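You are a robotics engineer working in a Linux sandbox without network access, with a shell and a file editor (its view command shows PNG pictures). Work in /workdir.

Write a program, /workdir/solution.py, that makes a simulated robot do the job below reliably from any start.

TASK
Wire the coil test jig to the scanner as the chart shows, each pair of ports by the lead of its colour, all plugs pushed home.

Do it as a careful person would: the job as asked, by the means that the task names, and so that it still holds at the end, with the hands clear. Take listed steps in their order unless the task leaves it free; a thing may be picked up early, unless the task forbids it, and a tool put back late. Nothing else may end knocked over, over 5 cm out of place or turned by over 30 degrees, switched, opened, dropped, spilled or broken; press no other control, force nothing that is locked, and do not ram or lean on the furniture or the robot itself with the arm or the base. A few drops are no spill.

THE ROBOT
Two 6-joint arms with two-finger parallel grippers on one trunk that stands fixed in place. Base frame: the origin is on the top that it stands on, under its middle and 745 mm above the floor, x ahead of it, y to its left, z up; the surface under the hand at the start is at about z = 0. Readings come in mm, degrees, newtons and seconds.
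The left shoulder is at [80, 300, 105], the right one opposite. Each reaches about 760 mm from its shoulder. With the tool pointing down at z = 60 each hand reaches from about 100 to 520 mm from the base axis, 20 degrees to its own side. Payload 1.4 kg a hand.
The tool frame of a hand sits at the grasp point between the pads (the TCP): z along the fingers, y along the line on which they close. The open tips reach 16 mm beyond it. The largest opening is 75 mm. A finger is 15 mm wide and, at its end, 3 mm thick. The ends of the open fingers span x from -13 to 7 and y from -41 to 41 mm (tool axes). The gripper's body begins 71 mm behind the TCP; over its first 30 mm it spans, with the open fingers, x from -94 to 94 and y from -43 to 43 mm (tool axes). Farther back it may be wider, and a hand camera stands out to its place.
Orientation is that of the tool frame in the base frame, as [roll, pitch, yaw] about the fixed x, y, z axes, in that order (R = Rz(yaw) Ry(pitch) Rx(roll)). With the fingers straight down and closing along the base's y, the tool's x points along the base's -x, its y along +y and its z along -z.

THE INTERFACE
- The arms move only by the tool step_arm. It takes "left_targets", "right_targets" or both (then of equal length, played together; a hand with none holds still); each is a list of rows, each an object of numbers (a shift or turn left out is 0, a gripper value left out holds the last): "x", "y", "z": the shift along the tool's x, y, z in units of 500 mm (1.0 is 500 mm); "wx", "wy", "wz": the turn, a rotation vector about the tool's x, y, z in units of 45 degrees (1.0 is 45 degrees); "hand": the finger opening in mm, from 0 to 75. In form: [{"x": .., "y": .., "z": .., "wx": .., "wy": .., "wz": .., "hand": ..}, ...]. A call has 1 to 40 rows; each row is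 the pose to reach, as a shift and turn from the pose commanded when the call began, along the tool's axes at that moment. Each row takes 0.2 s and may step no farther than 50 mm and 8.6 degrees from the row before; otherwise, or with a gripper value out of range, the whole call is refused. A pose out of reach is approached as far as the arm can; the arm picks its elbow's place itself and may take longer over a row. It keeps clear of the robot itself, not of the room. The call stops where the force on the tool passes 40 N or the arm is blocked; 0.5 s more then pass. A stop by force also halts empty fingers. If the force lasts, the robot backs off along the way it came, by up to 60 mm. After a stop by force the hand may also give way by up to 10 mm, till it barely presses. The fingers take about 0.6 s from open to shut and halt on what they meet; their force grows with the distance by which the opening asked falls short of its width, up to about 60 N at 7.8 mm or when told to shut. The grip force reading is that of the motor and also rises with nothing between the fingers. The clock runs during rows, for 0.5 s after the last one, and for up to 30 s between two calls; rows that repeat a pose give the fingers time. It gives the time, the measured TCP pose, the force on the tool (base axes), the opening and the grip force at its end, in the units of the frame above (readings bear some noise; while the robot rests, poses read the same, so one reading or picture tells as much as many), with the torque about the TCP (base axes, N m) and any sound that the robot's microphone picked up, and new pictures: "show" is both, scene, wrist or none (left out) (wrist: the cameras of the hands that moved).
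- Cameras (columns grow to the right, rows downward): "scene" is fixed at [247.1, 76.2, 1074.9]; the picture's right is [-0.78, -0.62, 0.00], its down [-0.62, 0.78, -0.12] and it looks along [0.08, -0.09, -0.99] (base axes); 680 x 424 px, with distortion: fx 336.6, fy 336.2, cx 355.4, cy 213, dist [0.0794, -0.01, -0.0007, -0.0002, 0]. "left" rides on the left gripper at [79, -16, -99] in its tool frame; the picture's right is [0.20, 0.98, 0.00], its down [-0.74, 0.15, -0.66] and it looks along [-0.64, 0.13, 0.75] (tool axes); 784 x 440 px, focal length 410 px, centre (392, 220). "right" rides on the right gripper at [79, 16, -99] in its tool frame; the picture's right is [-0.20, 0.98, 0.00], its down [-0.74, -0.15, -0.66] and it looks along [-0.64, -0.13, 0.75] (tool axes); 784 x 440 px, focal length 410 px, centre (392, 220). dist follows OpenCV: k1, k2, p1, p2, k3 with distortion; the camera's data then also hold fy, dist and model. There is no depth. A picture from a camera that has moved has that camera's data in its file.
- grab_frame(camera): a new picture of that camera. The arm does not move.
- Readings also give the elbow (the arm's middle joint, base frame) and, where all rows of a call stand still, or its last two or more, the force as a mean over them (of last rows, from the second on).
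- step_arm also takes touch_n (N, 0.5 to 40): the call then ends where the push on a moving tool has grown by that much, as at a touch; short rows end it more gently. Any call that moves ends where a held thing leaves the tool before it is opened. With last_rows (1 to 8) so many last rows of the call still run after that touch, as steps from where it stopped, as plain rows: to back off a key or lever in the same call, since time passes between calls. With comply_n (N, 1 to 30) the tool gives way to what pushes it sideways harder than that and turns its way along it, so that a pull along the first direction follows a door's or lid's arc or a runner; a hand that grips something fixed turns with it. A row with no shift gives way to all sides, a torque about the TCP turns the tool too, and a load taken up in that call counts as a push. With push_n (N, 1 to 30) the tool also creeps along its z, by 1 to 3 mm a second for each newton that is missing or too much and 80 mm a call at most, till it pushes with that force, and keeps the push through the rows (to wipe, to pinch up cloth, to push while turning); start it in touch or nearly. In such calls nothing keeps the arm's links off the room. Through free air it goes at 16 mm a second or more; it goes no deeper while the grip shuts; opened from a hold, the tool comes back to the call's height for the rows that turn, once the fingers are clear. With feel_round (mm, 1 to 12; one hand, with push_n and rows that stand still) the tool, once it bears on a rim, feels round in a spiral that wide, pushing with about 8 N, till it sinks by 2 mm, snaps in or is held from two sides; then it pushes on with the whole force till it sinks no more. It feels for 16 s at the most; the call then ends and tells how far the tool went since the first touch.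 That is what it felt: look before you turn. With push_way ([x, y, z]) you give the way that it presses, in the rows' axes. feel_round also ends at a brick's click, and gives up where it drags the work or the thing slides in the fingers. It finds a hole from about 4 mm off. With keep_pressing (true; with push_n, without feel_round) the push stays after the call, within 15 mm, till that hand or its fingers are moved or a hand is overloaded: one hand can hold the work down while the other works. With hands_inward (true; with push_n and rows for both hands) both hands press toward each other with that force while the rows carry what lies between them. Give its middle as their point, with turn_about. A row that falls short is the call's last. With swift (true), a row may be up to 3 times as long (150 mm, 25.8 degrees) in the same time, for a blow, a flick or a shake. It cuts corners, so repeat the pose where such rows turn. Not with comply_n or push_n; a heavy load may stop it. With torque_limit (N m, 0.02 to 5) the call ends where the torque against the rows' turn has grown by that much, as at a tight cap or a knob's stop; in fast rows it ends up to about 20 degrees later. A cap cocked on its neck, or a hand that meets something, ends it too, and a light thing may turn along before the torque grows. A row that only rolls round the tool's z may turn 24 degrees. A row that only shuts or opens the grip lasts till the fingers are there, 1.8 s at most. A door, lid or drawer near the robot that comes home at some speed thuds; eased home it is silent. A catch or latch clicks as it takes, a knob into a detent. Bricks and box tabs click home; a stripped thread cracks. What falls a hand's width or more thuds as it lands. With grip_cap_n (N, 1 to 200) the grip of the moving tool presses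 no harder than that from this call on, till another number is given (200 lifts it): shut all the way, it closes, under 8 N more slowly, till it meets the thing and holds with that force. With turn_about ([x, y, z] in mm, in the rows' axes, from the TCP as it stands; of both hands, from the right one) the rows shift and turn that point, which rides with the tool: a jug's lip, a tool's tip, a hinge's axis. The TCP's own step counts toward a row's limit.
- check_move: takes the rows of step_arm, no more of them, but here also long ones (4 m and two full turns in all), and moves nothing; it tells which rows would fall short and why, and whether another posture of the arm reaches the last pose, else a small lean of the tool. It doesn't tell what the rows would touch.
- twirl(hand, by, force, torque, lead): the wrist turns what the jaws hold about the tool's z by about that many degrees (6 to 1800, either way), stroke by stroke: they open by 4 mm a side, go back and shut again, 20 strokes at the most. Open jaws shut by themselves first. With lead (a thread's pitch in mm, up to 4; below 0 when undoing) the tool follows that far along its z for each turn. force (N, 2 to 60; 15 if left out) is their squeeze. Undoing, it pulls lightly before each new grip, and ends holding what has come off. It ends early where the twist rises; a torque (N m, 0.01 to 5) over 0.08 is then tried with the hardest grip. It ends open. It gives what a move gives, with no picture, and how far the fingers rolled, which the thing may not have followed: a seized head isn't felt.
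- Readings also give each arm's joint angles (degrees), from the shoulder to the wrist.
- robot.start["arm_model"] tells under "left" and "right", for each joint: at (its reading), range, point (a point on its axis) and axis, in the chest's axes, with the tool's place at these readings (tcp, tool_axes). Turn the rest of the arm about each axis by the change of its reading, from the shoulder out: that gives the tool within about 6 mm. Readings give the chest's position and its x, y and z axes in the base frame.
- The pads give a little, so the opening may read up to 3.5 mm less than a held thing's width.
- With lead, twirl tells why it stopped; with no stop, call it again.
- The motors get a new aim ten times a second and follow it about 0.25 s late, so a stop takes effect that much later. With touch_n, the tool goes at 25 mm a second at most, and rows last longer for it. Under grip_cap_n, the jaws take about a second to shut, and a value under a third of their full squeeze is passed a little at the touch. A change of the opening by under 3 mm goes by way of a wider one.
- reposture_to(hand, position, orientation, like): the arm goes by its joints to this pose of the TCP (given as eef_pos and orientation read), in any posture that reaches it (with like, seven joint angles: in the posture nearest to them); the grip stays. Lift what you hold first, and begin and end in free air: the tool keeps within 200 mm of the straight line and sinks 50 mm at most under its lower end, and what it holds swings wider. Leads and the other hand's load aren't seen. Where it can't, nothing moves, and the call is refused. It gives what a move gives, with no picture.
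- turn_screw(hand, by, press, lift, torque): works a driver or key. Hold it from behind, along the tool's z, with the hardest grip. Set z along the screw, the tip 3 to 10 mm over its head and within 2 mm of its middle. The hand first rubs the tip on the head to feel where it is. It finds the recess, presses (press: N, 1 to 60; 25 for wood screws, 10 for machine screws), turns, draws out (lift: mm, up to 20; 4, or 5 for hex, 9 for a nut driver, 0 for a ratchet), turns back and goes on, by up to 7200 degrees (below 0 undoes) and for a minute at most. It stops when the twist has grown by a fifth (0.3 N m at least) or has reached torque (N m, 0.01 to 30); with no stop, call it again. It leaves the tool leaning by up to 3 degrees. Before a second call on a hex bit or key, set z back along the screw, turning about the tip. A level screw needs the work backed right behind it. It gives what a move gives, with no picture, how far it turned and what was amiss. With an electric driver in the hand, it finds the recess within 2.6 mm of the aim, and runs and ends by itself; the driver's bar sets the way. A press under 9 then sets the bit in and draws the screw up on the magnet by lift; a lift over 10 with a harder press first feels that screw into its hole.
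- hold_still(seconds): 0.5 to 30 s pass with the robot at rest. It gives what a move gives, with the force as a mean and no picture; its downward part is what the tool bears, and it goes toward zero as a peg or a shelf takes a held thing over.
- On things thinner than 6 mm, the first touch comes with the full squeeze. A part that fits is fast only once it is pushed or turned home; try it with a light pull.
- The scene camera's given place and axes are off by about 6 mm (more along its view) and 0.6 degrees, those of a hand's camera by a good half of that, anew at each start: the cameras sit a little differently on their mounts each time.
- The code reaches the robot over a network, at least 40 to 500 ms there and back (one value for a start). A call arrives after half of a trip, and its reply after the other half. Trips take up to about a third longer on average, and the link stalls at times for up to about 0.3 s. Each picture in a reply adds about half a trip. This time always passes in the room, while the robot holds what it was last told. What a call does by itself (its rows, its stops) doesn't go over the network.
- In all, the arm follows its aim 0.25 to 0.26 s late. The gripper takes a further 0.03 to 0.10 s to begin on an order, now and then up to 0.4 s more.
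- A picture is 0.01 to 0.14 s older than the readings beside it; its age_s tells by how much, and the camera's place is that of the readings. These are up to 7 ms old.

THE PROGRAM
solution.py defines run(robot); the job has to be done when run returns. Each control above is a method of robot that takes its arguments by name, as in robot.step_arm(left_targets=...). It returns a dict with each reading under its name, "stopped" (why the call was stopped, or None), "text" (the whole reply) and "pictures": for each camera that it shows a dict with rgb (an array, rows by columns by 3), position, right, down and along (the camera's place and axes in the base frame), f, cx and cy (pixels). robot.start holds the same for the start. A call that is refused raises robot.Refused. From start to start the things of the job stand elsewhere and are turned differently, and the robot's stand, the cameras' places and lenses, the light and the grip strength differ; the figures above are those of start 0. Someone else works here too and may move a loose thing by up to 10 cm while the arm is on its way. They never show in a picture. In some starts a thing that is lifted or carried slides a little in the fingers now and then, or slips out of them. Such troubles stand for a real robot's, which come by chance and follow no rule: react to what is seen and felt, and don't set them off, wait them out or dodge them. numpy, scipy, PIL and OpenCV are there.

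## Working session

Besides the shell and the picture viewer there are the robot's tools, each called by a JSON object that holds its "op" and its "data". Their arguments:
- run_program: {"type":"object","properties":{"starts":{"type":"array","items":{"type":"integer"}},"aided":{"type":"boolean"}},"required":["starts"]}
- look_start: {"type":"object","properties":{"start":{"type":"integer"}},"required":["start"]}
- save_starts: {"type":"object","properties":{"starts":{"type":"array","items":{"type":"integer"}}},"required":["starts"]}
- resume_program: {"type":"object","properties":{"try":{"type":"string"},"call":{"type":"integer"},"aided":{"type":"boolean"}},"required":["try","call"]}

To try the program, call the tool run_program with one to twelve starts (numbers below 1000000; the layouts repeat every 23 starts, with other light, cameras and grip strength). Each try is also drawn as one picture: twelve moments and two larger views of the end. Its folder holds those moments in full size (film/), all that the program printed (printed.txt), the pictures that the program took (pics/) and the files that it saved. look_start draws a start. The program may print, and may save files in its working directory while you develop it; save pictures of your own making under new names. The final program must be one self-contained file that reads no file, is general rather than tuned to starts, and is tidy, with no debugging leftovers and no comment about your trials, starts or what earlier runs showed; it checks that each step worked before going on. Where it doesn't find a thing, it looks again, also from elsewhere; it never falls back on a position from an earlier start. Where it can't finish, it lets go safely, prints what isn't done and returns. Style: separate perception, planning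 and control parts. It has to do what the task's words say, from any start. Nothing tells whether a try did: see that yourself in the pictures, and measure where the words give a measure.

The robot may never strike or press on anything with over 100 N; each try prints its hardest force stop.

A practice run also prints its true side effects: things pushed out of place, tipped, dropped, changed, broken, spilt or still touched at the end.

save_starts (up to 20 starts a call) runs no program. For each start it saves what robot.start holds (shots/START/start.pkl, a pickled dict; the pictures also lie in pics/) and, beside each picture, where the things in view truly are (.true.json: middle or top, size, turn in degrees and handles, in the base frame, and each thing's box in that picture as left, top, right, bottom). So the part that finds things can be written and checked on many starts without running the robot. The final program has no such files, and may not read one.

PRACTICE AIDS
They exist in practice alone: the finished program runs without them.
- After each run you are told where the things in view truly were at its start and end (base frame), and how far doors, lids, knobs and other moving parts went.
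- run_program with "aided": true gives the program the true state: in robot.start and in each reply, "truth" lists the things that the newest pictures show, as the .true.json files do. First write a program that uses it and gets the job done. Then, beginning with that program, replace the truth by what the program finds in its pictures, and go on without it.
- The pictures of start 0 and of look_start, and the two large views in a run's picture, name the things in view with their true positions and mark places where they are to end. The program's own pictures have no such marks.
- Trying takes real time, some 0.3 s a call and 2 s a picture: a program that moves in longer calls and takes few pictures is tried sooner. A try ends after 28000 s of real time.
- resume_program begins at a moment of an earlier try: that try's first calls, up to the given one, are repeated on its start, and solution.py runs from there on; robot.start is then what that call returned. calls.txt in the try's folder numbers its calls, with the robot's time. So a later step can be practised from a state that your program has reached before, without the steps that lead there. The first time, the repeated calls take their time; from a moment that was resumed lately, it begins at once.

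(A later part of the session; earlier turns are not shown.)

View /workdir/v/a.png

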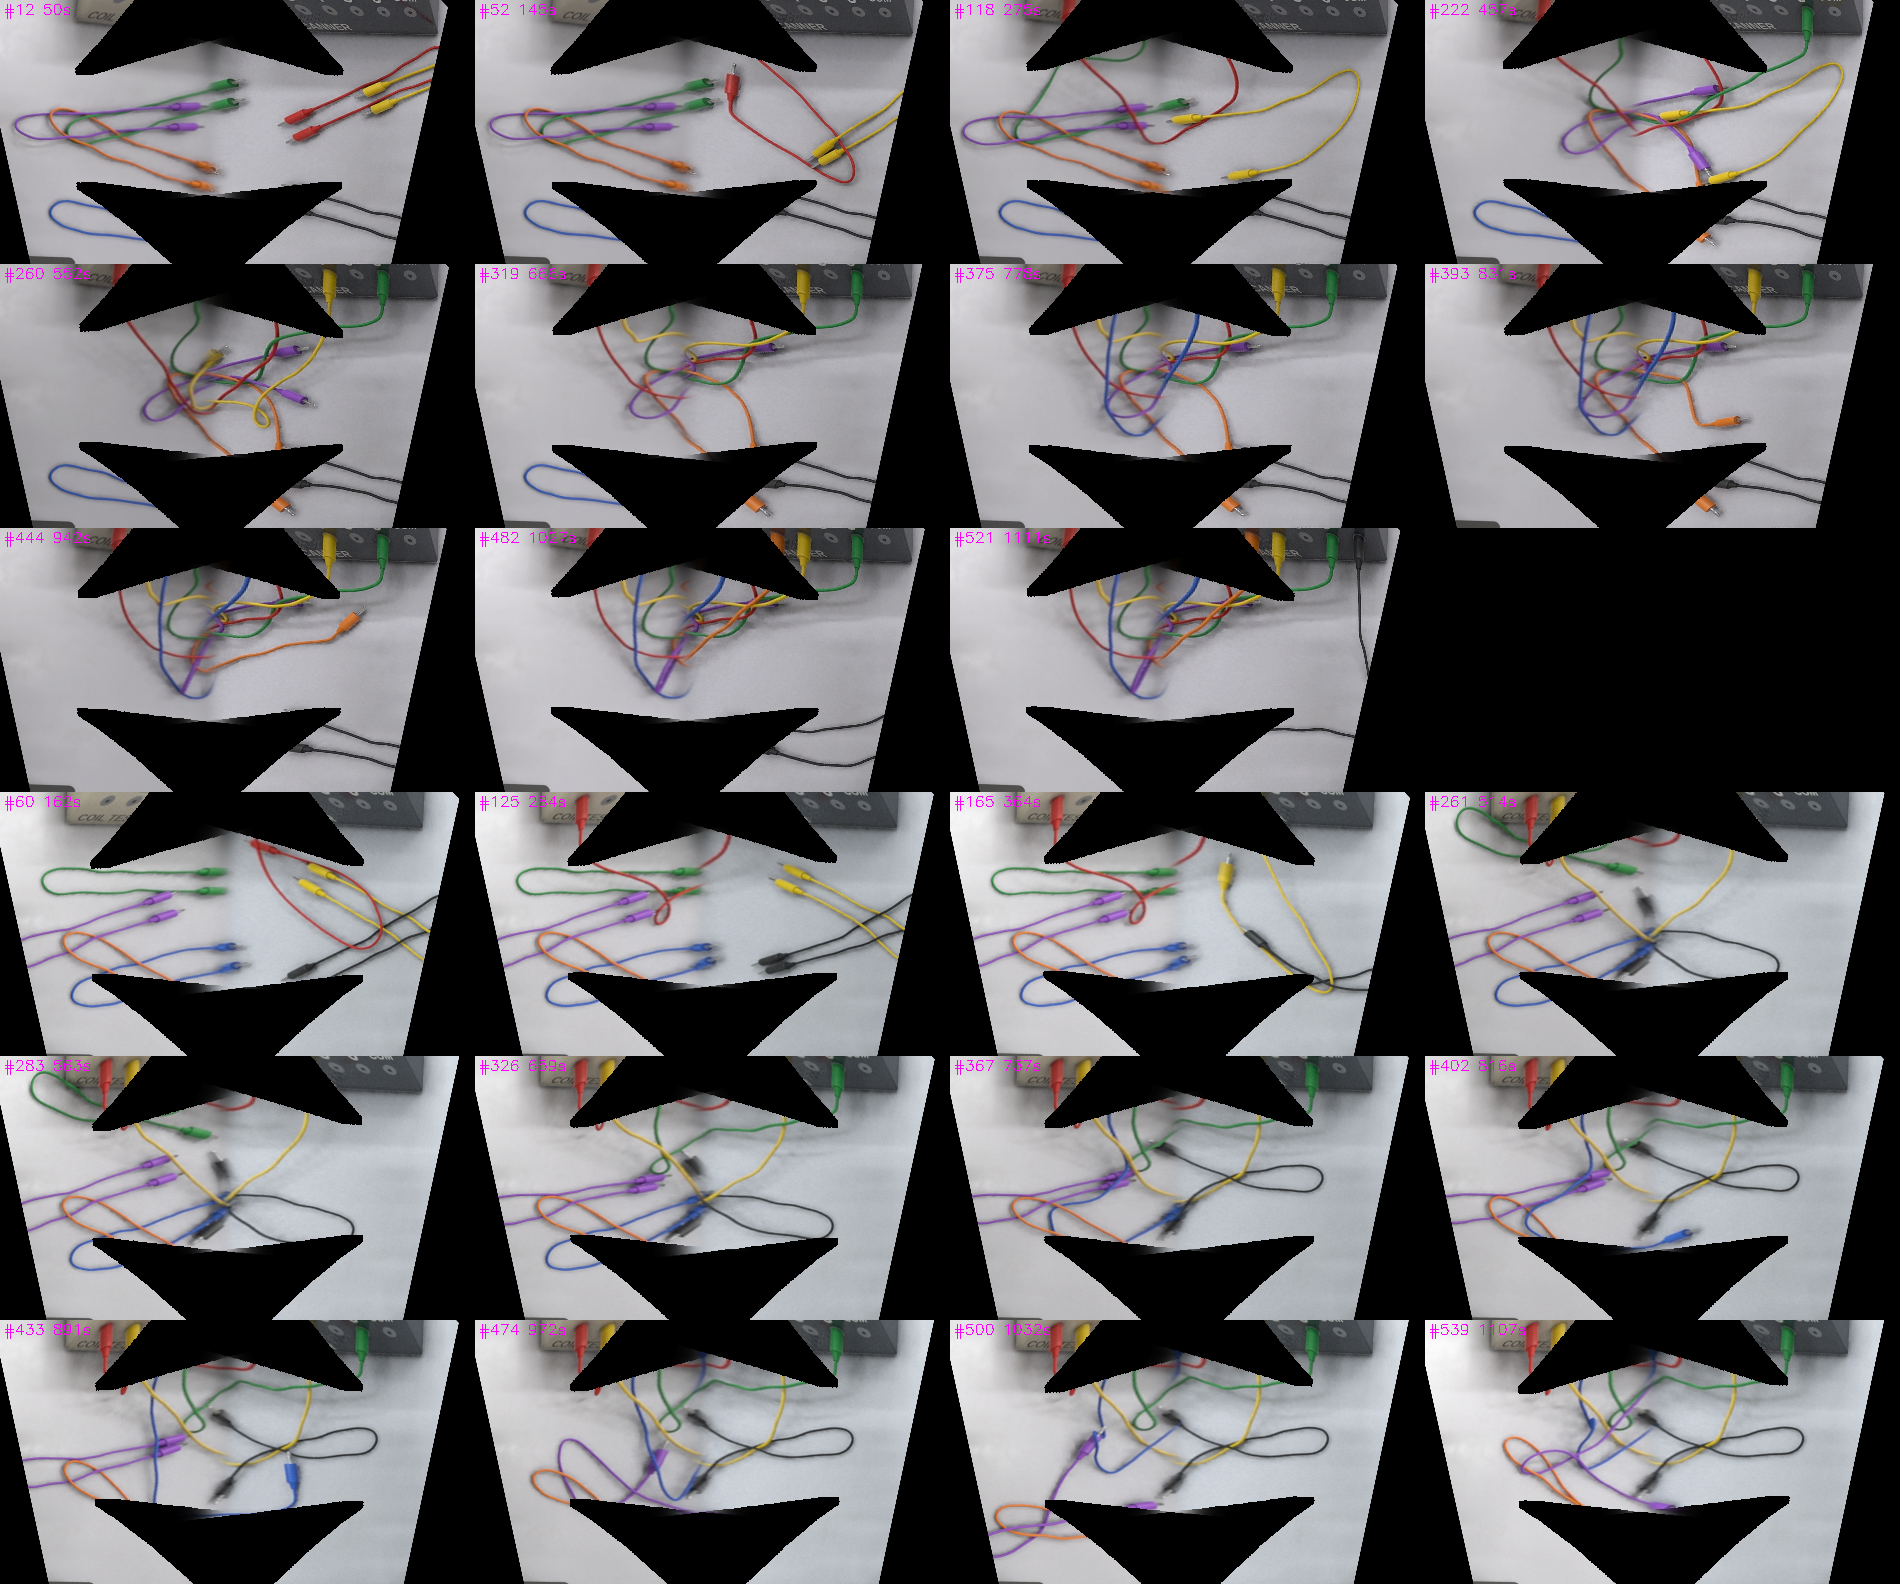

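```bash
cd /workdir; wc -l p/*.py; cat p/a_base.py
```

```text
  221 p/a_base.py
  326 p/b_panel.py
  169 p/c_plugs.py
   72 p/d_chart.py
  100 p/e_scene.py
  275 p/f_plan.py
  170 p/g_control.py
  330 p/h_skills.py
  158 p/i_job.py
 1821 total
"""Wires the coil test jig to the scanner as the wiring chart shows.

Parts: geometry, perception, planning, control and the job. Lengths are in mm, angles in
degrees and forces in N; places are in the base frame unless a name says otherwise.
"""
import collections
import contextlib
import itertools

import cv2
import numpy as np
from scipy.optimize import linear_sum_assignment
from scipy.spatial.transform import Rotation

cv2.setNumThreads(1)

HANDS = ("left", "right")
SIDE = {"left": 1, "right": -1}

# A plug, along its axis from the middle of the barrel toward the pin.
BARREL_RADIUS, BARREL_HALF = 6.2, 14.5
CONE_END, PIN_END = -24.5, 31.5

# A front panel. Its frame lies in the middle port, with x into the box and z up.
PORT_HEIGHT, PORT_PITCH, PORT_COUNT = 42.0, 34.0, 7
PORTS = np.array([[0.0, PORT_PITCH * (3 - k), 0.0] for k in range(PORT_COUNT)])
LABEL_RISE = 19.5
BOX_HALF_WIDTH, BOX_DEPTH = 130.0, 105.0
BOX_HEIGHT = {"jig": 88.0, "scanner": 115.0}

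# The gripper, in its tool frame. The toe is the corner of the fingertip that the camera sees.
TOE = np.array([7.0, 0.0, 15.0])
FINGER_SECTIONS = [(15, -4, 3), (-3, -19, 7), (-22, -38, 13), (-36, -56, 19), (-45, -75, 24), (-49, -94, 26), (-71, -94, 26)]
"""Sections of a finger: z, the x of its front edge and its thickness. The rear edge is straight."""


class Trouble(Exception):
    """A step did not work; the job may try it again in another way."""


class FellShort(Trouble):
    """An arm did not get to where it was sent."""


class Bumped(Trouble):
    """A move was stopped by the force on the tool."""


class NotThere(Trouble):
    """A closer look shows no plug where one was seen."""


# ---------------------------------------------------------------------------------------------
# Geometry
# ---------------------------------------------------------------------------------------------

UP = np.array([0.0, 0.0, 1.0])


def unit(vector):
    return np.asarray(vector, float) / np.linalg.norm(vector)


def turn(vector):
    return Rotation.from_rotvec(vector, degrees=True).as_matrix()


def turn_vector(matrix):
    return Rotation.from_matrix(matrix).as_rotvec(degrees=True)


def wrap(angle):
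    return (angle + 180) % 360 - 180


def heading_of(direction):
    return np.degrees(np.arctan2(direction[1], direction[0]))


def tool_axes(heading, tilt, roll=0.0):
    """Fingers tilted forward from straight down, facing a heading and rolled about it."""
    return Rotation.from_euler("ZXY", [heading, roll, 180 - tilt], degrees=True).as_matrix()


def robust_fit(misses, spread, start=None, rounds=4, outlier=2.0):
    """Parameters, expected within a spread of zero, that make the misses (in units of their noise) small."""
    spread = np.asarray(spread, float)
    x = np.zeros(len(spread)) if start is None else start / spread
    for _ in range(rounds):
        now = misses(x * spread)
        J = np.column_stack([(misses((x + nudge) * spread) - now) / 1e-4 for nudge in np.eye(len(x)) * 1e-4])
        weights = np.ones(len(now))
        for _ in range(6):
            step = np.linalg.solve(J.T * weights @ J + np.eye(len(x)), -J.T * weights @ now - x)
            weights = 1 / (1 + ((now + J @ step) / outlier) ** 2)
        x = x + step
    return x * spread


class Pose:
    """A rigid frame: origin p and axes R (columns). Calling it maps points out of the frame."""

    def __init__(self, p=(0, 0, 0), R=None):
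        self.p = np.array(p, float)
        self.R = np.eye(3) if R is None else np.array(R, float)

    @staticmethod
    def level(x, y, z, heading):
        return Pose((x, y, z), turn([0, 0, heading]))

    @staticmethod
    def placing(own_point, at, R):
        """The frame with axes R that has one of its own points at a given place."""
        return Pose(np.asarray(at, float) - R @ own_point, R)

    @property
    def heading(self):
        return heading_of(self.R[:, 0])

    def __matmul__(self, other):
        return Pose(self.p + self.R @ other.p, self.R @ other.R)

    def __call__(self, points):
        return np.asarray(points, float) @ self.R.T + self.p

    def inv(self):
        return Pose(-self.R.T @ self.p, self.R.T)

    def shifted(self, by):
        return Pose(self.p + by, self.R)

    def nudged(self, change):
        """Shifted and turned by six numbers, along and about its own axes."""
        return self @ Pose(change[:3], turn(change[3:]))

    def steps_to(self, other, length, angle):
        """Evenly spaced poses up to the other one, at most so far apart."""
        shift, swing = other.p - self.p, turn_vector(self.R.T @ other.R)
        count = int(np.ceil(max(np.linalg.norm(shift) / length, np.linalg.norm(swing) / angle, 1e-6)))
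        shares = np.arange(1, count + 1) / count
        return [Pose(self.p + s * shift, self.R @ R) for s, R in zip(shares, turn(np.outer(shares, swing)))]


class Chain:
    """Kinematics of one arm, from the model that the robot reports."""

    def __init__(self, model, chest):
        self.used = [j for j, axis in enumerate(model["axis"]) if np.any(axis)]
        self.at, self.limits, points, axes = (np.array(model[key], float)[self.used] for key in ("at", "range", "point", "axis"))
        self.axes = axes / np.linalg.norm(axes, axis=1, keepdims=True)
        self.points = points + chest
        self.tool = Pose(np.add(model["tcp"], chest), Rotation.from_matrix(np.transpose(model["tool_axes"])).as_matrix())

    def frames(self, q):
        """The tool's pose, each joint's axis and a point on each axis."""
        R, p = np.eye(3), np.zeros(3)
        axes, points = np.empty((6, 3)), np.empty((6, 3))
        for j, swing in enumerate(turn(self.axes * (q - self.at)[:, None])):
            axes[j], points[j] = R @ self.axes[j], R @ self.points[j] + p
            R = R @ swing
            p = points[j] - R @ self.points[j]
        return Pose(p, R) @ self.tool, axes, points

    def forward(self, q):
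        return self.frames(q)[0]

    def jacobian(self, q, own_point=(0, 0, 0)):
        """Shift of a point of the tool, and the tool's turn, for each degree of each joint."""
        tool, axes, points = self.frames(q)
        return np.vstack([np.radians(np.cross(axes, tool(own_point) - points)).T, axes.T])

    def inverse(self, pose, seed):
        """Joint angles for a pose, or None where there are none near the seed."""
        q = np.array(seed, float)
        for _ in range(25):
            now, axes, points = self.frames(q)
            miss = np.r_[pose.p - now.p, 3 * turn_vector(pose.R @ now.R.T)]
            if np.abs(miss).max() < 0.01:
                return q
            J = np.vstack([np.radians(np.cross(axes, now.p - points)).T, 3 * axes.T])
            step = np.linalg.solve(J.T @ J + 1e-3 * np.eye(6), J.T @ miss)
            q += step / max(1.0, np.abs(step).max() / 30)
        return None

    def margin(self, q):
        """How far the joints are from their limits."""
        return -np.inf if q is None else min((q - self.limits[:, 0]).min(), (self.limits[:, 1] - q).min())


class ArmModel:
    """Where hand and camera truly are: the chain with calibrated joint offsets, joint gains and camera mount."""

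    SPREAD = np.repeat([2.2, 0.02, 2.2, 0.25], [6, 6, 3, 3])
    MID_POSTURE = np.array([0, 10, 95, 50, 90, 0])

    def __init__(self, chain, mount):
        self.chain, self.given_mount = chain, mount
        self.set_errors(np.zeros(len(self.SPREAD)))

    def set_errors(self, errors):
        self.errors, self.gains, self.mount = errors, 1 + errors[6:12], self.given_mount.nudged(errors[12:])
        self.offsets = errors[:6] - errors[6:12] * self.MID_POSTURE

    def tool(self, q):
        return self.chain.forward(q * self.gains + self.offsets)

    def joints(self, tool, seed):
        q = self.chain.inverse(tool, seed * self.gains + self.offsets)
        return None if q is None else (q - self.offsets) / self.gains


def finger_solids(opening):
    """Corners of the convex parts of both fingers in the tool frame, from the tips up."""
    fingers = [finger_corners(opening, side) for side in (1, -1)]
    return [np.vstack(finger[k:k + 2]) for k in range(len(FINGER_SECTIONS) - 1) for finger in fingers]


def finger_corners(opening, side):
    """Corners of one finger in the tool frame, section by section."""
    return np.array([[[x, side * (opening / 2 + y), z] for x in (TOE[0], front) for y in (0, thickness)]
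                     for z, front, thickness in FINGER_SECTIONS])
```

```bash
cd /workdir; cat p/c_plugs.py
```

```text
from b_panel import *


# ---------------------------------------------------------------------------------------------
# Perception: plugs and cables
# ---------------------------------------------------------------------------------------------

HUES = {"red": (-25, 11), "orange": (11, 34), "yellow": (34, 70), "green": (90, 175), "blue": (195, 248), "purple": (248, 310)}
COLOURS = (*HUES, "black")


def colour_masks(view):
    """For each lead's colour, how surely each pixel has it, from 0 to 1."""
    white = np.float32(np.percentile(view.grey, 85))
    hue, saturation, value = cv2.split(cv2.cvtColor(cv2.GaussianBlur(view.rgb, (0, 0), 0.5) / white, cv2.COLOR_RGB2HSV))
    vivid = np.clip((saturation - 0.25) / 0.2, 0, 1) * np.clip((saturation * value - 0.06) / 0.06, 0, 1)
    masks = {name: vivid * ((hue - low) % 360 < high - low) for name, (low, high) in HUES.items()}
    around = cv2.blur(cv2.dilate(cv2.medianBlur(view.grey, 9), np.ones((45, 45), np.uint8)), (25, 25)) / white
    masks["black"] = (1 - vivid) * np.clip((0.6 - value / np.maximum(around, 0.6)) / 0.22, 0, 1)
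    return masks


def covered_by_others(masks, colour):
    """How surely each pixel shows a lead of another colour."""
    return np.max([mask ** 3 for other, mask in masks.items() if other != colour], axis=0)


def plug_points(centres, axes, eye, layout):
    """Points of plugs as seen from an eye. Rows of the layout: along the axis, across it, and to where the front end bulges."""
    centres, axes = np.atleast_2d(centres, axes)
    across = np.cross(axes, centres - eye)
    across /= np.linalg.norm(across, axis=1, keepdims=True)
    bulge = np.cross(axes, across) * np.sign(np.sum(axes * (centres - eye), axis=1, keepdims=True))
    return centres[:, None] + layout @ np.stack([axes, across, bulge], axis=1)


def plug_rim(grow=0.0):
    """Layout of the sides and the front of a barrel's outline, grown by a margin."""
    radius, half = BARREL_RADIUS + grow, BARREL_HALF + grow
    sides = [[s, t, 0] for t in (radius, -radius) for s in np.linspace(-12, 12, 7)]
    return np.array(sides + [[half, radius * np.cos(a), radius * np.sin(a)] for a in np.radians(range(18, 180, 18))])


def plug_outline(grow=0.0):
    """Layout of the whole outline of a barrel."""
    rim = plug_rim(grow)
    return np.vstack([rim, -rim[rim[:, 2] > 0]])


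PLUG_BODY = np.array([[s, t, 0] for s in np.linspace(-13, 13, 8) for t in (-4.8, -2, 2, 4.8)])
PLUG_TAIL = np.array([[s, t, 0] for s in (-17, -19.5) for t in (-2.6, 0, 2.6)] + [[s, 0, 0] for s in range(-22, -42, -3)])
PLUG_NECK = np.array([[s, t, 0] for s in (-22, -26, -30) for t in (-7, 7)])


def plug_scores(view, mask, seen, centres, axes):
    """How well plugs fill a colour's mask, stand free in it and have their cable behind them, from 0 to 1."""
    def values(layout):
        pixels = view.pixels(plug_points(centres, axes, view.camera.p, layout))
        weights = sample(seen, pixels)
        return sample(mask, pixels) * weights + 0.4 * (1 - weights)

    near, far = values(np.vstack([plug_rim(1.8), PLUG_NECK])), values(np.vstack([plug_rim(4.5), PLUG_NECK]))
    around = np.mean(0.25 * near + 0.75 * np.minimum(near, far), axis=1)
    direction = values(PLUG_TAIL).mean(axis=1) - values(PLUG_TAIL * [-1, 1, 1]).mean(axis=1)
    return 0.8 * (values(PLUG_BODY).mean(axis=1) - around) + 0.25 * direction


def find_edges(view, mask, pixels, normals, reach):
    """Where a mask ends along outward lines through pixels: which edges were found, and their pixels."""
    steps = np.arange(-reach - 3, reach + 3.1, 0.5)
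    lines = pixels[:, None] + steps[:, None] * normals[:, None]
    drop = cv2.filter2D(sample(mask, lines), -1, np.float32([[1] * 5 + [0] + [-1] * 5]) / 5)
    drop *= (np.abs(steps) <= reach) * (1 - 0.15 * np.abs(steps) / reach)
    slope = np.sum(np.gradient(sample(view.rgb.astype(np.float32), lines), axis=1) ** 2, axis=2)
    weights = slope ** 1.5 * (np.abs(steps - steps[drop.argmax(axis=1), None]) <= 1.5) + 1e-9
    in_picture = np.all((pixels > reach + 3) & (pixels < np.array(mask.shape[::-1]) - reach - 4), axis=1)
    return (drop.max(axis=1) > 0.4) & in_picture, pixels + (weights @ steps / weights.sum(axis=1))[:, None] * normals


def fit_plug(view, mask, guess, spread, reaches=(3.0, 1.5, 1.0)):
    """A plug's pose that fits its outline, within a spread (along its axes, and about them) of a guess,
    and for each point of the outline whether it fits."""
    layout = plug_outline()
    outline = lambda plug, grow=0.0: plug_points(plug.p, plug.R[:, 0], view.camera.p, plug_outline(grow) if grow else layout)[0]
    scale = view.K[0, 0] / view.to_camera(guess.p)[2]
    change = np.zeros(6)
    for reach in reaches:
        plug = guess.nudged(change)
        points = outline(plug)
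        tangents = np.where(layout[:, 2:] == 0, plug.R[:, 0], np.cross(plug.R[:, 0], points - plug.p) / BARREL_RADIUS)
        normals = (view.pixels(points + 0.1 * tangents) - view.pixels(points))[:, ::-1] * [1, -1]
        normals *= np.sign(np.sum(normals * (view.pixels(points) - view.pixels(plug.p)), axis=1, keepdims=True))
        normals /= np.linalg.norm(normals, axis=1, keepdims=True) + 1e-9
        found, edges = find_edges(view, mask, view.pixels(points), normals, max(reach * scale, 1.5))
        found &= ~view.behind_fingers(outline(plug, 0.5))
        misses = lambda x: np.sum((view.pixels(outline(guess.nudged(x))) - edges) * normals, axis=1) * found / 0.5
        change = robust_fit(misses, spread, change, rounds=1)
    return guess.nudged(change), found & (np.abs(misses(change)) < max(2.0, 0.9 * scale))


def find_plugs(view, mask, seen, allowed):
    """Plugs of one colour that lie on the table, best first, each with a score from 0 to 1."""
    rows, columns = np.mgrid[:mask.shape[0]:8, :mask.shape[1]:8]
    depths = view.to_camera(view.on_level(np.c_[columns.ravel(), rows.ravel()], BARREL_RADIUS))[:, 2].reshape(rows.shape)
    solid = cv2.morphologyEx((mask * seen > 0.5).astype(np.uint8), cv2.MORPH_CLOSE, np.ones((3, 3), np.uint8))
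    thickness = cv2.distanceTransform(solid, cv2.DIST_L2, 5) * cv2.resize(depths, mask.shape[::-1]) / view.K[0, 0]
    spots = view.on_level(local_peaks(thickness.astype(np.float32), 3.3, 5, 3000), BARREL_RADIUS)
    headings, slides = (grid.ravel() for grid in np.meshgrid(np.arange(0, 360, 12), np.arange(-12, 13, 3)))
    axes = turn(np.outer(headings, UP))[:, :, 0]
    tried, plugs = [], []
    for spot in spots[allowed(spots)]:
        if len(tried) < 60 and all(np.linalg.norm(spot - other) > 6 for other in tried):
            tried.append(spot)
            centres = spot + slides[:, None] * axes
            scores = plug_scores(view, mask, seen, centres, axes)
            best = scores.argmax()
            if scores[best] > 0.45:
                plugs.append((Pose.level(*centres[best], headings[best]), scores[best]))
    fitted = []
    for plug, _ in distinct(plugs)[:5]:
        plug, fits = fit_plug(view, mask * seen, plug, [4, 3, 0.5, 0.1, 2, 10])
        fitted.append((plug, 0.8 * plug_scores(view, mask, seen, plug.p, plug.R[:, 0])[0] + 0.2 * min(1, fits.mean() / 0.8)))
    return distinct(fitted)


def distinct(plugs, apart=11.0):
    """The best of those scored plugs that would overlap, best first."""
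    kept = []
    for plug, score in sorted(plugs, key=lambda item: -item[1]):
        if all(np.linalg.norm(other.inv()(plug.p) / [2.3, 1, 3]) > apart for other, _ in kept):
            kept.append((plug, score))
    return kept


def glossy_mask(view, mask, plug):
    """A colour's mask with the highlights of a plug seen from close by, which are pale but keep most of its tint."""
    rgb = cv2.GaussianBlur(view.rgb, (0, 0), 0.6).astype(np.float32)
    tints = rgb - rgb.mean(axis=2, keepdims=True)
    sure = (view.outline([plug_points(plug.p, plug.R[:, 0], view.camera.p, plug_outline(3))[0]]) > 0) & (mask > 0.9)
    own = np.median(tints[sure], axis=0) if sure.sum() > 50 else np.zeros(3)
    if np.linalg.norm(own) < 10:
        return mask
    along = tints @ own / (own @ own)
    across = np.linalg.norm(tints - along[..., None] * own, axis=2) / np.linalg.norm(own)
    return np.clip((along - across - 0.3) / 0.2, 0, 1)


def track_plug(view, mask, guess, reach):
    """A plug's pose, within reach of a guess across the line of sight, and the share of its outline that fits."""
    steps = np.linspace(-reach, reach, int(2 * reach) + 1)
    shifts = np.array([[0, across, up] for across in steps for up in steps])
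    scores = plug_scores(view, mask, view.unhidden(), guess(shifts), np.tile(guess.R[:, 0], (len(shifts), 1)))
    best = shifts[np.argmax(scores - 0.1 * np.sum(shifts ** 2, axis=1) / reach ** 2)]
    plug, fits = fit_plug(view, mask, guess @ Pose(best), [2.5, 3, 3, 0.01, 2, 3])
    return plug, fits.mean()


def fingers_fouled(view, masks, colour):
    """Whether the cable of another lead runs across the fingers, so that it may be caught between them."""
    fingers = cv2.erode(view.outline(map(view.tool, finger_solids(view.opening + 1.5)[:4])), np.ones((8, 8), np.uint8))
    strays = [cv2.erode(masks[other], np.ones((4, 4), np.uint8)) * fingers for other in HUES if other != colour]
    view.foul = max(np.sum(stray) for stray in strays) #dev
    return max(np.sum(stray) for stray in strays) > 35


def held_plug(view, mask, guess):
    """The pose in the tool frame of the plug between the fingers, and the share of its outline that fits."""
    plug, fits = fit_plug(view, mask, view.tool @ guess, [3, 3, 3, 0.01, 6, 1], (4, 2.5, 1.5, 1, 1))
    return view.tool.inv() @ plug, fits.mean()
```

```bash
cd /workdir; cat p/e_scene.py p/f_plan.py
```

```text
from d_chart import *


# ---------------------------------------------------------------------------------------------
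# Perception: what is known of the table
# ---------------------------------------------------------------------------------------------

def patch_of(along, across):
    return np.array([[x, y, 0.0] for x in along for y in across])


CABLE_LINE = patch_of(np.arange(-10, 11, 2), [0])
CABLE_ROOM = patch_of(np.arange(-10, 11, 2), [-14, -11, -8, -6, 6, 8, 11, 14])


class Scene:
    """The boxes, the plugs that are seated, the plugs that lie loose and where cables cover the table."""

    MAP_CORNER, MAP_CELL, MAP_SIZE = np.array([0.0, -500.0, 2.0]), 2.0, (280, 500)

    def __init__(self):
        self.panels, self.wiring = {}, {}
        self.seated, self.phantoms = set(), []
        self.loose = {colour: [] for colour in COLOURS}
        self.cables = {colour: np.full(self.MAP_SIZE[::-1], 0.1, np.float32) for colour in COLOURS}

    def open_ends(self, colour):
        return [box for box in BOX_HEIGHT if (colour, box) not in self.seated]

    def home(self, colour, box):
        """The pose of a plug that is pushed home in the port that the chart gives it."""
        return self.panels[box].pose @ Pose(PORTS[self.wiring[colour][box]] - [BARREL_HALF, 0, 0])

    def free_table(self, points):
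        """Which points lie within the work area and clear of the boxes and the robot's feet."""
        x, y, _ = points.T
        free = (x > 20) & (x < 540) & (np.abs(y) < 480) & (np.hypot(x, y) > 52) & ((x > 102) | (np.abs(y) < 190))
        for panel in self.panels.values():
            depth, across, _ = panel.pose.inv()(points).T
            free &= (depth < -2) | (np.abs(across) > BOX_HALF_WIDTH + 2)
        return free

    def plugs_in(self, view, colour, masks):
        """The loose plugs of a colour that a view shows."""
        seated = [self.home(colour, box) for box in BOX_HEIGHT if (colour, box) in self.seated]
        boxes = [panel.corners() for panel in self.panels.values()] if colour == "black" else []

        def allowed(points):
            rays = points - view.camera.p
            rays /= np.linalg.norm(rays, axis=1, keepdims=True)
            off_seated = [np.linalg.norm(np.cross(rays, plug.p - view.camera.p), axis=1) > 24 for plug in seated]
            return np.all([self.free_table(points), *off_seated], axis=0)

        found = find_plugs(view, masks[colour], view.unhidden(boxes) * (1 - covered_by_others(masks, colour)), allowed)
        return [(plug, score) for plug, score in found if score > 0.55 and allowed(plug.p[None])[0]]

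    def map_cables(self, view, masks):
        """Enters what a view shows of the table, as far as it shows it sharply, into the maps of the cables."""
        flat = lambda image: view.sheet(image, self.MAP_CORNER, [self.MAP_CELL, 0, 0], [0, self.MAP_CELL, 0], self.MAP_SIZE)
        rows, columns = np.mgrid[:self.MAP_SIZE[1], :self.MAP_SIZE[0]] * self.MAP_CELL
        away = np.hypot(columns + self.MAP_CORNER[0] - view.camera.p[0], rows + self.MAP_CORNER[1] - view.camera.p[1])
        shown = (flat(view.unhidden()) > 0.99) & (away < 2.1 * view.camera.p[2])
        for colour, mask in masks.items():
            self.cables[colour][shown] = flat(mask if colour != "black" else mask ** 3)[shown]

    def cable_spots(self, colour, near, reach):
        """Places within reach of a point where a lead's cable lies clear of all else, as scored poses along it."""
        rows, columns = np.nonzero(self.cables[colour] > 0.6)
        spots = self.MAP_CORNER + self.MAP_CELL * np.c_[columns, rows, 0 * rows]
        spots = spots[(np.linalg.norm(spots - near, axis=1) < reach) & self.free_table(spots)][:3000]
        if not len(spots):
            return []
        headings = np.arange(0, 180, 12)
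        laid = lambda patch: (spots[:, None, None] + patch @ turn(np.outer(-headings, UP))).reshape(len(spots), -1, 3)
        cells = (laid(CABLE_LINE)[..., :2] - self.MAP_CORNER[:2]) / self.MAP_CELL
        along = sample(self.cables[colour], cells).reshape(len(spots), len(headings), -1).mean(axis=2)
        best = along.argmax(axis=1)
        poses = [Pose.level(*spot, headings[k]) for spot, k in zip(spots, best)]
        scores = along.max(axis=1) - 4 * self.cover(np.array([pose(CABLE_ROOM) for pose in poses]))
        return [(pose, score) for pose, score in zip(poses, scores) if score > 0.3]

    def cover(self, points, but=None):
        """How much of some places on the table is covered by leads, from 0 to 1."""
        cells = (points[..., :2] - self.MAP_CORNER[:2]) / self.MAP_CELL
        return sample(np.max([cables for colour, cables in self.cables.items() if colour != but], axis=0), cells).mean(axis=-1)

    def survey(self, views, afresh=True):
        """Brings the loose plugs and the cables up to date."""
        found = {colour: [] if afresh else self.loose[colour] for colour in COLOURS}
        for view in views:
            masks = colour_masks(view)
            self.map_cables(view, masks)
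            for colour in self.wiring:
                if self.open_ends(colour):
                    plugs = self.plugs_in(view, colour, masks)
                    found[colour] += [(plug, score - np.linalg.norm(plug.p - view.camera.p) / 5000) for plug, score in plugs]
        for colour, plugs in found.items():
            phantoms = [place for other, place in self.phantoms if other == colour]
            real = [item for item in plugs if all(np.linalg.norm(item[0].p - place) > 15 for place in phantoms)]
            self.loose[colour] = distinct(real, 11)[:len(self.open_ends(colour))]
from e_scene import *


# ---------------------------------------------------------------------------------------------
# Planning
# ---------------------------------------------------------------------------------------------

PLUGGING_TILTS, PORT_TILT = (44.5, 42.5, 40.5), 42.0
"""With these tilts, best first, the camera clears the table at the pick and the gripper clears the boxes at the ports."""
GRIP_OPENING = 24.0
TRAVEL_HEIGHT = 72.0
POLE_CLEARANCE = 94.0


def grip_pose(tilt=PLUGGING_TILTS[0], roll=0.0, reverse=False, slide=0.0):
    """The tool's pose in the frame of a plug that lies on the table, with the fingertips just on the table."""
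    R = tool_axes(180 * reverse, tilt, roll)
    tips = finger_corners(GRIP_OPENING - 4, 1)[0] @ R.T, finger_corners(GRIP_OPENING - 4, -1)[0] @ R.T
    lowest = np.min(tips, axis=(0, 1))[2]
    middle = R @ (TOE if tilt > 25 else TOE - [5, 0, 0])
    height = max(middle[2] - lowest, 0) - BARREL_RADIUS
    along = slide - 7.5 * (tilt in PLUGGING_TILTS)
    return Pose(np.array([along, -height * np.tan(np.radians(roll)) * (-1) ** reverse, height]) - middle, R)


def gripper_points(hand):
    """Points on the outside of the gripper and its camera, in the tool frame."""
    fingers = [finger_corners(GRIP_OPENING, side) for side in (1, -1)]
    fingers = [np.linspace(finger[:-1], finger[1:], 3, endpoint=False).reshape(-1, 3) for finger in fingers]
    body = [[47 * np.cos(a) - 45, 47 * np.sin(a), z] for a in np.radians(range(0, 360, 30)) for z in (-71, -100, -135, -180)]
    camera = list(itertools.product((74, 104), np.array([-16, 16]) - 16 * SIDE[hand], (-130, -100)))
    return np.vstack([*fingers, body, camera])


class Planner:
    """Poses and ways for one arm that are within its reach and clear of the things round it."""

    def __init__(self, arm, scene):
        self.arm, self.scene = arm, scene
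        self.points = gripper_points(arm.hand)

    def twist(self, tool):
        """The bearing of the wrist from the shoulder, and about how far the hand is turned from it."""
        bearing = heading_of(tool([-45, 0, -165]) - self.arm.model.chain.points[0])
        return bearing, wrap(heading_of(tool.R[:, 1]) - 90 - bearing)

    def reach(self, tool, seed=None, margin=3.0):
        """Joint angles for a pose of the tool, or None."""
        if seed is None:
            bearing, twist = np.multiply(self.twist(tool), SIDE[self.arm.hand])
            seed = np.array([-bearing, 20, 90, 40, 90, np.clip(twist, -100, 100)])
        q = self.arm.model.joints(tool, seed)
        if self.arm.model.chain.margin(q) < margin:
            return None
        elbow, wrist = self.arm.model.chain.frames(q)[2][2:4]
        return q if np.linalg.norm(np.linspace(elbow, wrist, 12)[:, :2], axis=1).min() > POLE_CLEARANCE + 2 * margin else None

    def clearance(self, tool, held=None):
        """The least distance of the gripper, and of a plug in it, from boxes, seated plugs and the robot."""
        points = tool(self.points if held is None else np.vstack([self.points, held([[PIN_END, 0, 0], [0, 0, 0]])]))
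        x, y, z = points.T
        gaps = [np.hypot(x, y) - np.where(z < 90, 50, 35), np.hypot(x - 60, np.abs(y) - 300) - 60 + np.maximum(z - 150, 0)]
        for panel in self.scene.panels.values():
            low, high = panel.pose.inv()(panel.corners())[[0, -1]]
            beyond = np.abs(panel.pose.inv()(points) - (low + high) / 2) - (high - low) / 2
            gaps.append(np.linalg.norm(np.maximum(beyond, 0), axis=1) + np.minimum(beyond.max(axis=1), 0))
        for end in self.scene.seated:
            local = self.scene.home(*end).inv()(points)
            local[:, 0] -= np.clip(local[:, 0], CONE_END - 10, BARREL_HALF)
            gaps.append(np.linalg.norm(local, axis=1) - BARREL_RADIUS)
        gaps.append(290 + SIDE[self.arm.hand] * y)
        return np.min(gaps)

    def fits(self, tool, clear, margin=3.0):
        """Whether the tool can come down to a pose from above, that far clear of things and of the joints' limits."""
        poses = [tool.shifted(UP * height) for height in (0, 20, 40)]
        if min(self.clearance(pose) for pose in poses) < clear:
            return False
        q = self.reach(tool, margin=margin)
        return q is not None and self.reach(poses[-1], q) is not None

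    def line(self, q, goal, length=12.0):
        """Joint angles along a straight line from a posture to a pose of the tool, or None."""
        way = [q]
        for pose in self.arm.model.tool(q).steps_to(goal, length, 5.0):
            way.append(self.reach(pose, way[-1], margin=1.5))
            if way[-1] is None:
                return None
        return way[1:]

    def raised(self, q):
        """The way straight up from a posture to the height at which the hand travels."""
        tool = self.arm.model.tool(q)
        rise = TRAVEL_HEIGHT - tool(self.points)[:, 2].min()
        for share, back in ((1, 0), (1, 20), (0.7, 0), (0.7, 30), (0.4, 0)) if rise > 3 else ():
            goal = tool.shifted(UP * rise * share - back * unit(tool.R[:, 2] * [1, 1, 0] + 1e-6))
            way = self.line(q, goal, 25.0)
            if way and self.clearance(goal) > min(self.clearance(tool), 10) - 3:
                return way
        return []

    def paced(self, corners):
        """A way through postures, the first left out, in steps as long as a row may be, but shorter at its ends."""
        tools = [self.arm.model.tool(q) for q in corners]
        sizes = [max(np.linalg.norm(b.p - a.p) / 38, np.linalg.norm(turn_vector(a.R.T @ b.R)) / 7.4, 1e-6) for a, b in zip(tools, tools[1:])]
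        marks = np.cumsum([0, *np.maximum(sizes, np.abs(np.diff(corners, axis=0)).max(axis=1) / 8)])
        stops = [*np.linspace(0.5, marks[-1] - 0.4, int(marks[-1] + 1.1)), marks[-1]] if marks[-1] > 1 else [marks[-1]]
        return list(np.transpose([np.interp(stops, marks, angles) for angles in np.transpose(corners)]))

    def route(self, goal, held=None):
        """Joint angles along a way to a pose: up, across and down."""
        end = self.reach(goal, margin=1.5)
        if end is None:
            raise Trouble("a pose is out of reach")
        up, down = [self.arm.q] + self.raised(self.arm.q), self.raised(end)[::-1] + [end]
        ends = [self.arm.model.tool(q) for q in (up[-1], down[0])]
        floor = min(TRAVEL_HEIGHT, *(tool(self.points)[:, 2].min() for tool in ends)) - 10
        needed = min(15, *(self.clearance(tool, held) - 2 for tool in ends))
        ways = []
        for dx, dz in ((0, 0), (0, 25), (-40, 15), (40, 15), (-80, 25), (80, 25), (0, 60), (-60, 60), (-130, 40), (130, 40)):
            between = [up[-1] + share * (down[0] - up[-1]) for share in (0.15, 0.5, 0.85)]
            between = [self.reach(self.arm.model.tool(q).shifted([dx, 0, dz]), q, margin=1.5) for q in between]
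            if all(q is not None for q in between):
                way = self.paced([up[-1], *between, down[0]])
                tools = [self.arm.model.tool(q) for q in way]
                spare = min(min(self.clearance(tool, held) - needed, tool(self.points)[:, 2].min() - floor) for tool in tools)
                ways.append((spare, way))
                if spare >= 0:
                    break
        spare, way = max(ways, key=lambda item: item[0], default=(-np.inf, None))
        if spare < -10:
            raise Trouble("there is no clear way")
        return up[1:] + way + down[1:]

    def look_pose(self, point, heading):
        """A pose from which the camera looks steeply down on a point, facing a heading if it can."""
        for swing in (0, -25, 25, -50, 50, -80, 80, -120, 120, 180):
            for tilt, back, height in ((10, 30, 88), (22, 50, 88), (22, 85, 100)):
                R = tool_axes(heading + swing, tilt)
                tool = Pose(point * [1, 1, 0] + turn(UP * (heading + swing)) @ [-back, 0, height], R)
                if self.clearance(tool) > 18 and self.reach(tool) is not None:
                    return tool
        return None

    def can_insert(self, colour, box):
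        tool = self.scene.home(colour, box) @ Pose((12, 0, 0)) @ PORT_GRIP
        return self.reach(tool, margin=4.0) is not None and self.reach(tool.shifted(UP * 35)) is not None


FINGER_ROOM = patch_of(np.arange(-7, 8, 2), [-15, -13, -11, 11, 13, 15])
BARREL_TOP = patch_of(np.arange(-16, 17, 2), [-3, 0, 3])
PIN_ROOM = patch_of(np.arange(16, 37, 2), [-3, 0, 3])
STAGE_ROOM = patch_of(np.arange(-30, 31, 4), np.arange(-20, 21, 4))
USUAL_GRIP, PORT_GRIP = grip_pose(), grip_pose(PORT_TILT)
BARREL_GRIPS = [grip_pose(tilt, roll, reverse) for roll in (0, 18, -18) for reverse in (False, True) for tilt in (PLUGGING_TILTS[0], 20, 0)]
CABLE_GRIPS = [grip_pose(tilt, 0, reverse) for tilt in (0, 20, 38) for reverse in (False, True)]


Step = collections.namedtuple("Step", "hand colour plug grip box stage by_cable", defaults=(None, None, False))
"""What to do with a loose plug: plug it into a box, or lay it at a stage, which is a better place.
A plug that is taken by its cable is reckoned to lie in line with the gripped piece."""


def best_slide(scene, plug):
    """Where along a plug the fingers meet the fewest cables, and how covered that place is."""
    slides = np.array([0, -2.0, 2.0])
    covers = scene.cover(plug(FINGER_ROOM + np.outer(slides - 6, [1, 0, 0])[:, None]))
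    best = np.argmin(covers + 0.03 * np.abs(slides))
    return slides[best], covers[best]


def crowding(scene, colour, plug):
    """How much other things lie over and beside a plug; from 1 on, the fingers cannot take it alone."""
    return max(scene.cover(plug(BARREL_TOP)[None], but=colour)[0] / 0.07, best_slide(scene, plug)[1] / 0.3)


def stages(scene, colour, plug):
    """Places to lay a plug down, each with a cost that is low where the table is clear and the way is short."""
    poses = [Pose.level(x, y, BARREL_RADIUS, heading) for x in range(200, 361, 20) for y in range(-240, 241, 20)
             for heading in (0, -15, 15, -30, 30, -50, 50, -75, 75, -100, 100)]
    for box in set(BOX_HEIGHT) - set(scene.open_ends(colour)):
        tail = scene.home(colour, box)([CONE_END, 0, 0])
        poses = [pose for pose in poses if np.linalg.norm(pose([CONE_END - 30, 0, 0]) - tail) < 350]
    places = np.array([pose(STAGE_ROOM) for pose in poses])
    costs = 10 * scene.cover(places, but=colour) + 3 * scene.cover(places)
    return poses, costs + [np.linalg.norm(pose.p - plug.p) / 1000 + abs(wrap(pose.heading - plug.heading)) / 150 for pose in poses]


class Strategy:
    """Chooses the next step, and learns from the steps that did not work."""

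    def __init__(self, planners, scene):
        self.planners, self.scene = planners, scene
        self.failed, self.last = [], None

    def failures_at(self, colour, plug):
        return [step for step, place in self.failed if step.colour == colour and np.linalg.norm(place - plug.p) < 30]

    def just_laid(self, colour, plug):
        step = self.last
        return bool(step and step.stage and step.colour == colour and np.linalg.norm(step.stage.p - plug.p) < 60)

    def ranked_plugs(self):
        """The loose plugs: the one just laid and leads that are begun first, then those that lie free and near the boxes.
        The black lead comes late, since its cable does not show against the fingers."""
        def cost(colour, plug, score):
            begun = len(self.scene.open_ends(colour)) == 1
            setbacks = sum(step.colour == colour for step, _ in self.failed) / 3 + len(self.failures_at(colour, plug)) / 2
            return (min(crowding(self.scene, colour, plug), 1.2) - plug.p[0] / 150 - 3.5 * begun - 4 * min(score, 0.75)
                    - 3 * self.just_laid(colour, plug) + 1.5 * (colour == "black") + setbacks)

        plugs = [(colour, plug, score) for colour, found in self.scene.loose.items() for plug, score in found]
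        return [item[:2] for item in sorted(plugs, key=lambda item: cost(*item))]

    def hands_for(self, plug):
        return sorted(HANDS, key=lambda hand: SIDE[hand] * (plug.heading - plug.p[1] / 4))

    def inserters(self, colour):
        """Which hand is to plug a lead into which box: the pairs within reach that have not failed more than others."""
        pairs = [(hand, box) for hand in HANDS for box in self.scene.open_ends(colour) if self.planners[hand].can_insert(colour, box)]
        counts = [sum((step.hand, step.box, step.colour) == (*pair, colour) for step, _ in self.failed) for pair in pairs]
        return [pair for pair, count in zip(pairs, counts) if count <= min(counts) + 1]

    def direct(self, colour, plug):
        """A step in which one arm picks a plug up and plugs it in, or None."""
        for tilt, hand in itertools.product(PLUGGING_TILTS, self.hands_for(plug)):
            grip = grip_pose(tilt, slide=best_slide(self.scene, plug)[0])
            boxes = [box for inserter, box in self.inserters(colour) if inserter == hand]
            if boxes and self.planners[hand].fits(plug @ grip, 4.0):
                return Step(hand, colour, plug, grip, box=max(boxes, key=lambda box: SIDE[hand] * self.scene.home(colour, box).p[1]))
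        return None

    def move(self, colour, holds, by_cable=False):
        """A step that lays a plug where it can be picked up for a port, or else for a further move; or None.
        Holds are the plug's pose and a grip on it, best first."""
        steps = (Step(hand, colour, plug, grip, by_cable=by_cable) for plug, grip in holds for hand in self.hands_for(plug)
                 if self.planners[hand].fits(plug @ grip, 4.0))
        steps = list(itertools.islice(steps, 3))
        for takers in [self.planners[hand] for hand in dict(self.inserters(colour))], self.planners.values():
            for step in steps if takers else ():
                giver = self.planners[step.hand]
                poses, costs = stages(self.scene, colour, step.plug)
                spare = lambda planner, tool: 115 - abs(planner.twist(tool)[1])
                giving = np.array([spare(giver, pose @ step.grip) * (np.linalg.norm(pose.p - step.plug.p) > 50 * by_cable) for pose in poses])
                taking = np.array([max(spare(taker, pose @ USUAL_GRIP) for taker in takers) for pose in poses])
                order = np.argsort(costs + np.maximum(70 - taking, 0) / 25)
                for stage in [poses[k] for k in order if giving[k] > 0 and taking[k] > 10][:150]:
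                    if giver.fits(stage @ step.grip, 15.0) and any(taker.fits(stage @ USUAL_GRIP, 15.0, 7.0) for taker in takers):
                        return step._replace(stage=stage)
        return None

    def by_barrel(self, colour, plug):
        return self.direct(colour, plug) or self.move(colour, [(plug, grip) for grip in BARREL_GRIPS])

    def by_cable(self, colour, plug):
        """A step that draws a plug out by a clear piece of its cable, or None."""
        spots = []
        for spot, score in self.scene.cable_spots(colour, plug([CONE_END, 0, 0]), 150):
            back, aside, _ = -plug.inv()(spot.p)
            bearing = heading_of(plug([CONE_END - 0.3 * (back + CONE_END), 0, 0]) - spot.p)
            spot = spot @ Pose.level(0, 0, 0, 180 * (abs(wrap(spot.heading - bearing)) > 90))
            astray = abs(wrap(spot.heading - bearing)) / 60 + abs(aside) / (10 + max(back, 0) / 2) + 2 * (back < 33)
            spots.append((spot, score - astray - np.hypot(back, aside) / 120))
        holds = []
        for spot, _ in distinct(sorted(spots, key=lambda item: -item[1])[:400], 8)[:6]:
            length = np.linalg.norm(spot.p - plug.p)
            trailing = Pose.level(*spot([length, 0, 0])[:2], BARREL_RADIUS, spot.heading)
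            holds += [(trailing, Pose((-length, 0, 0)) @ grip) for grip in CABLE_GRIPS]
        return self.move(colour, holds, by_cable=True)

    def plan(self, colour, plug):
        """The step for a loose plug, or None. One that is hemmed in is drawn out; failures count against their way."""
        hemmed_in = crowding(self.scene, colour, plug) + sum(-0.7 if step.by_cable else 0.7 for step in self.failures_at(colour, plug)) > 1
        first, second = (self.by_cable, self.by_barrel) if hemmed_in else (self.by_barrel, self.by_cable)
        return first(colour, plug) or second(colour, plug)
```

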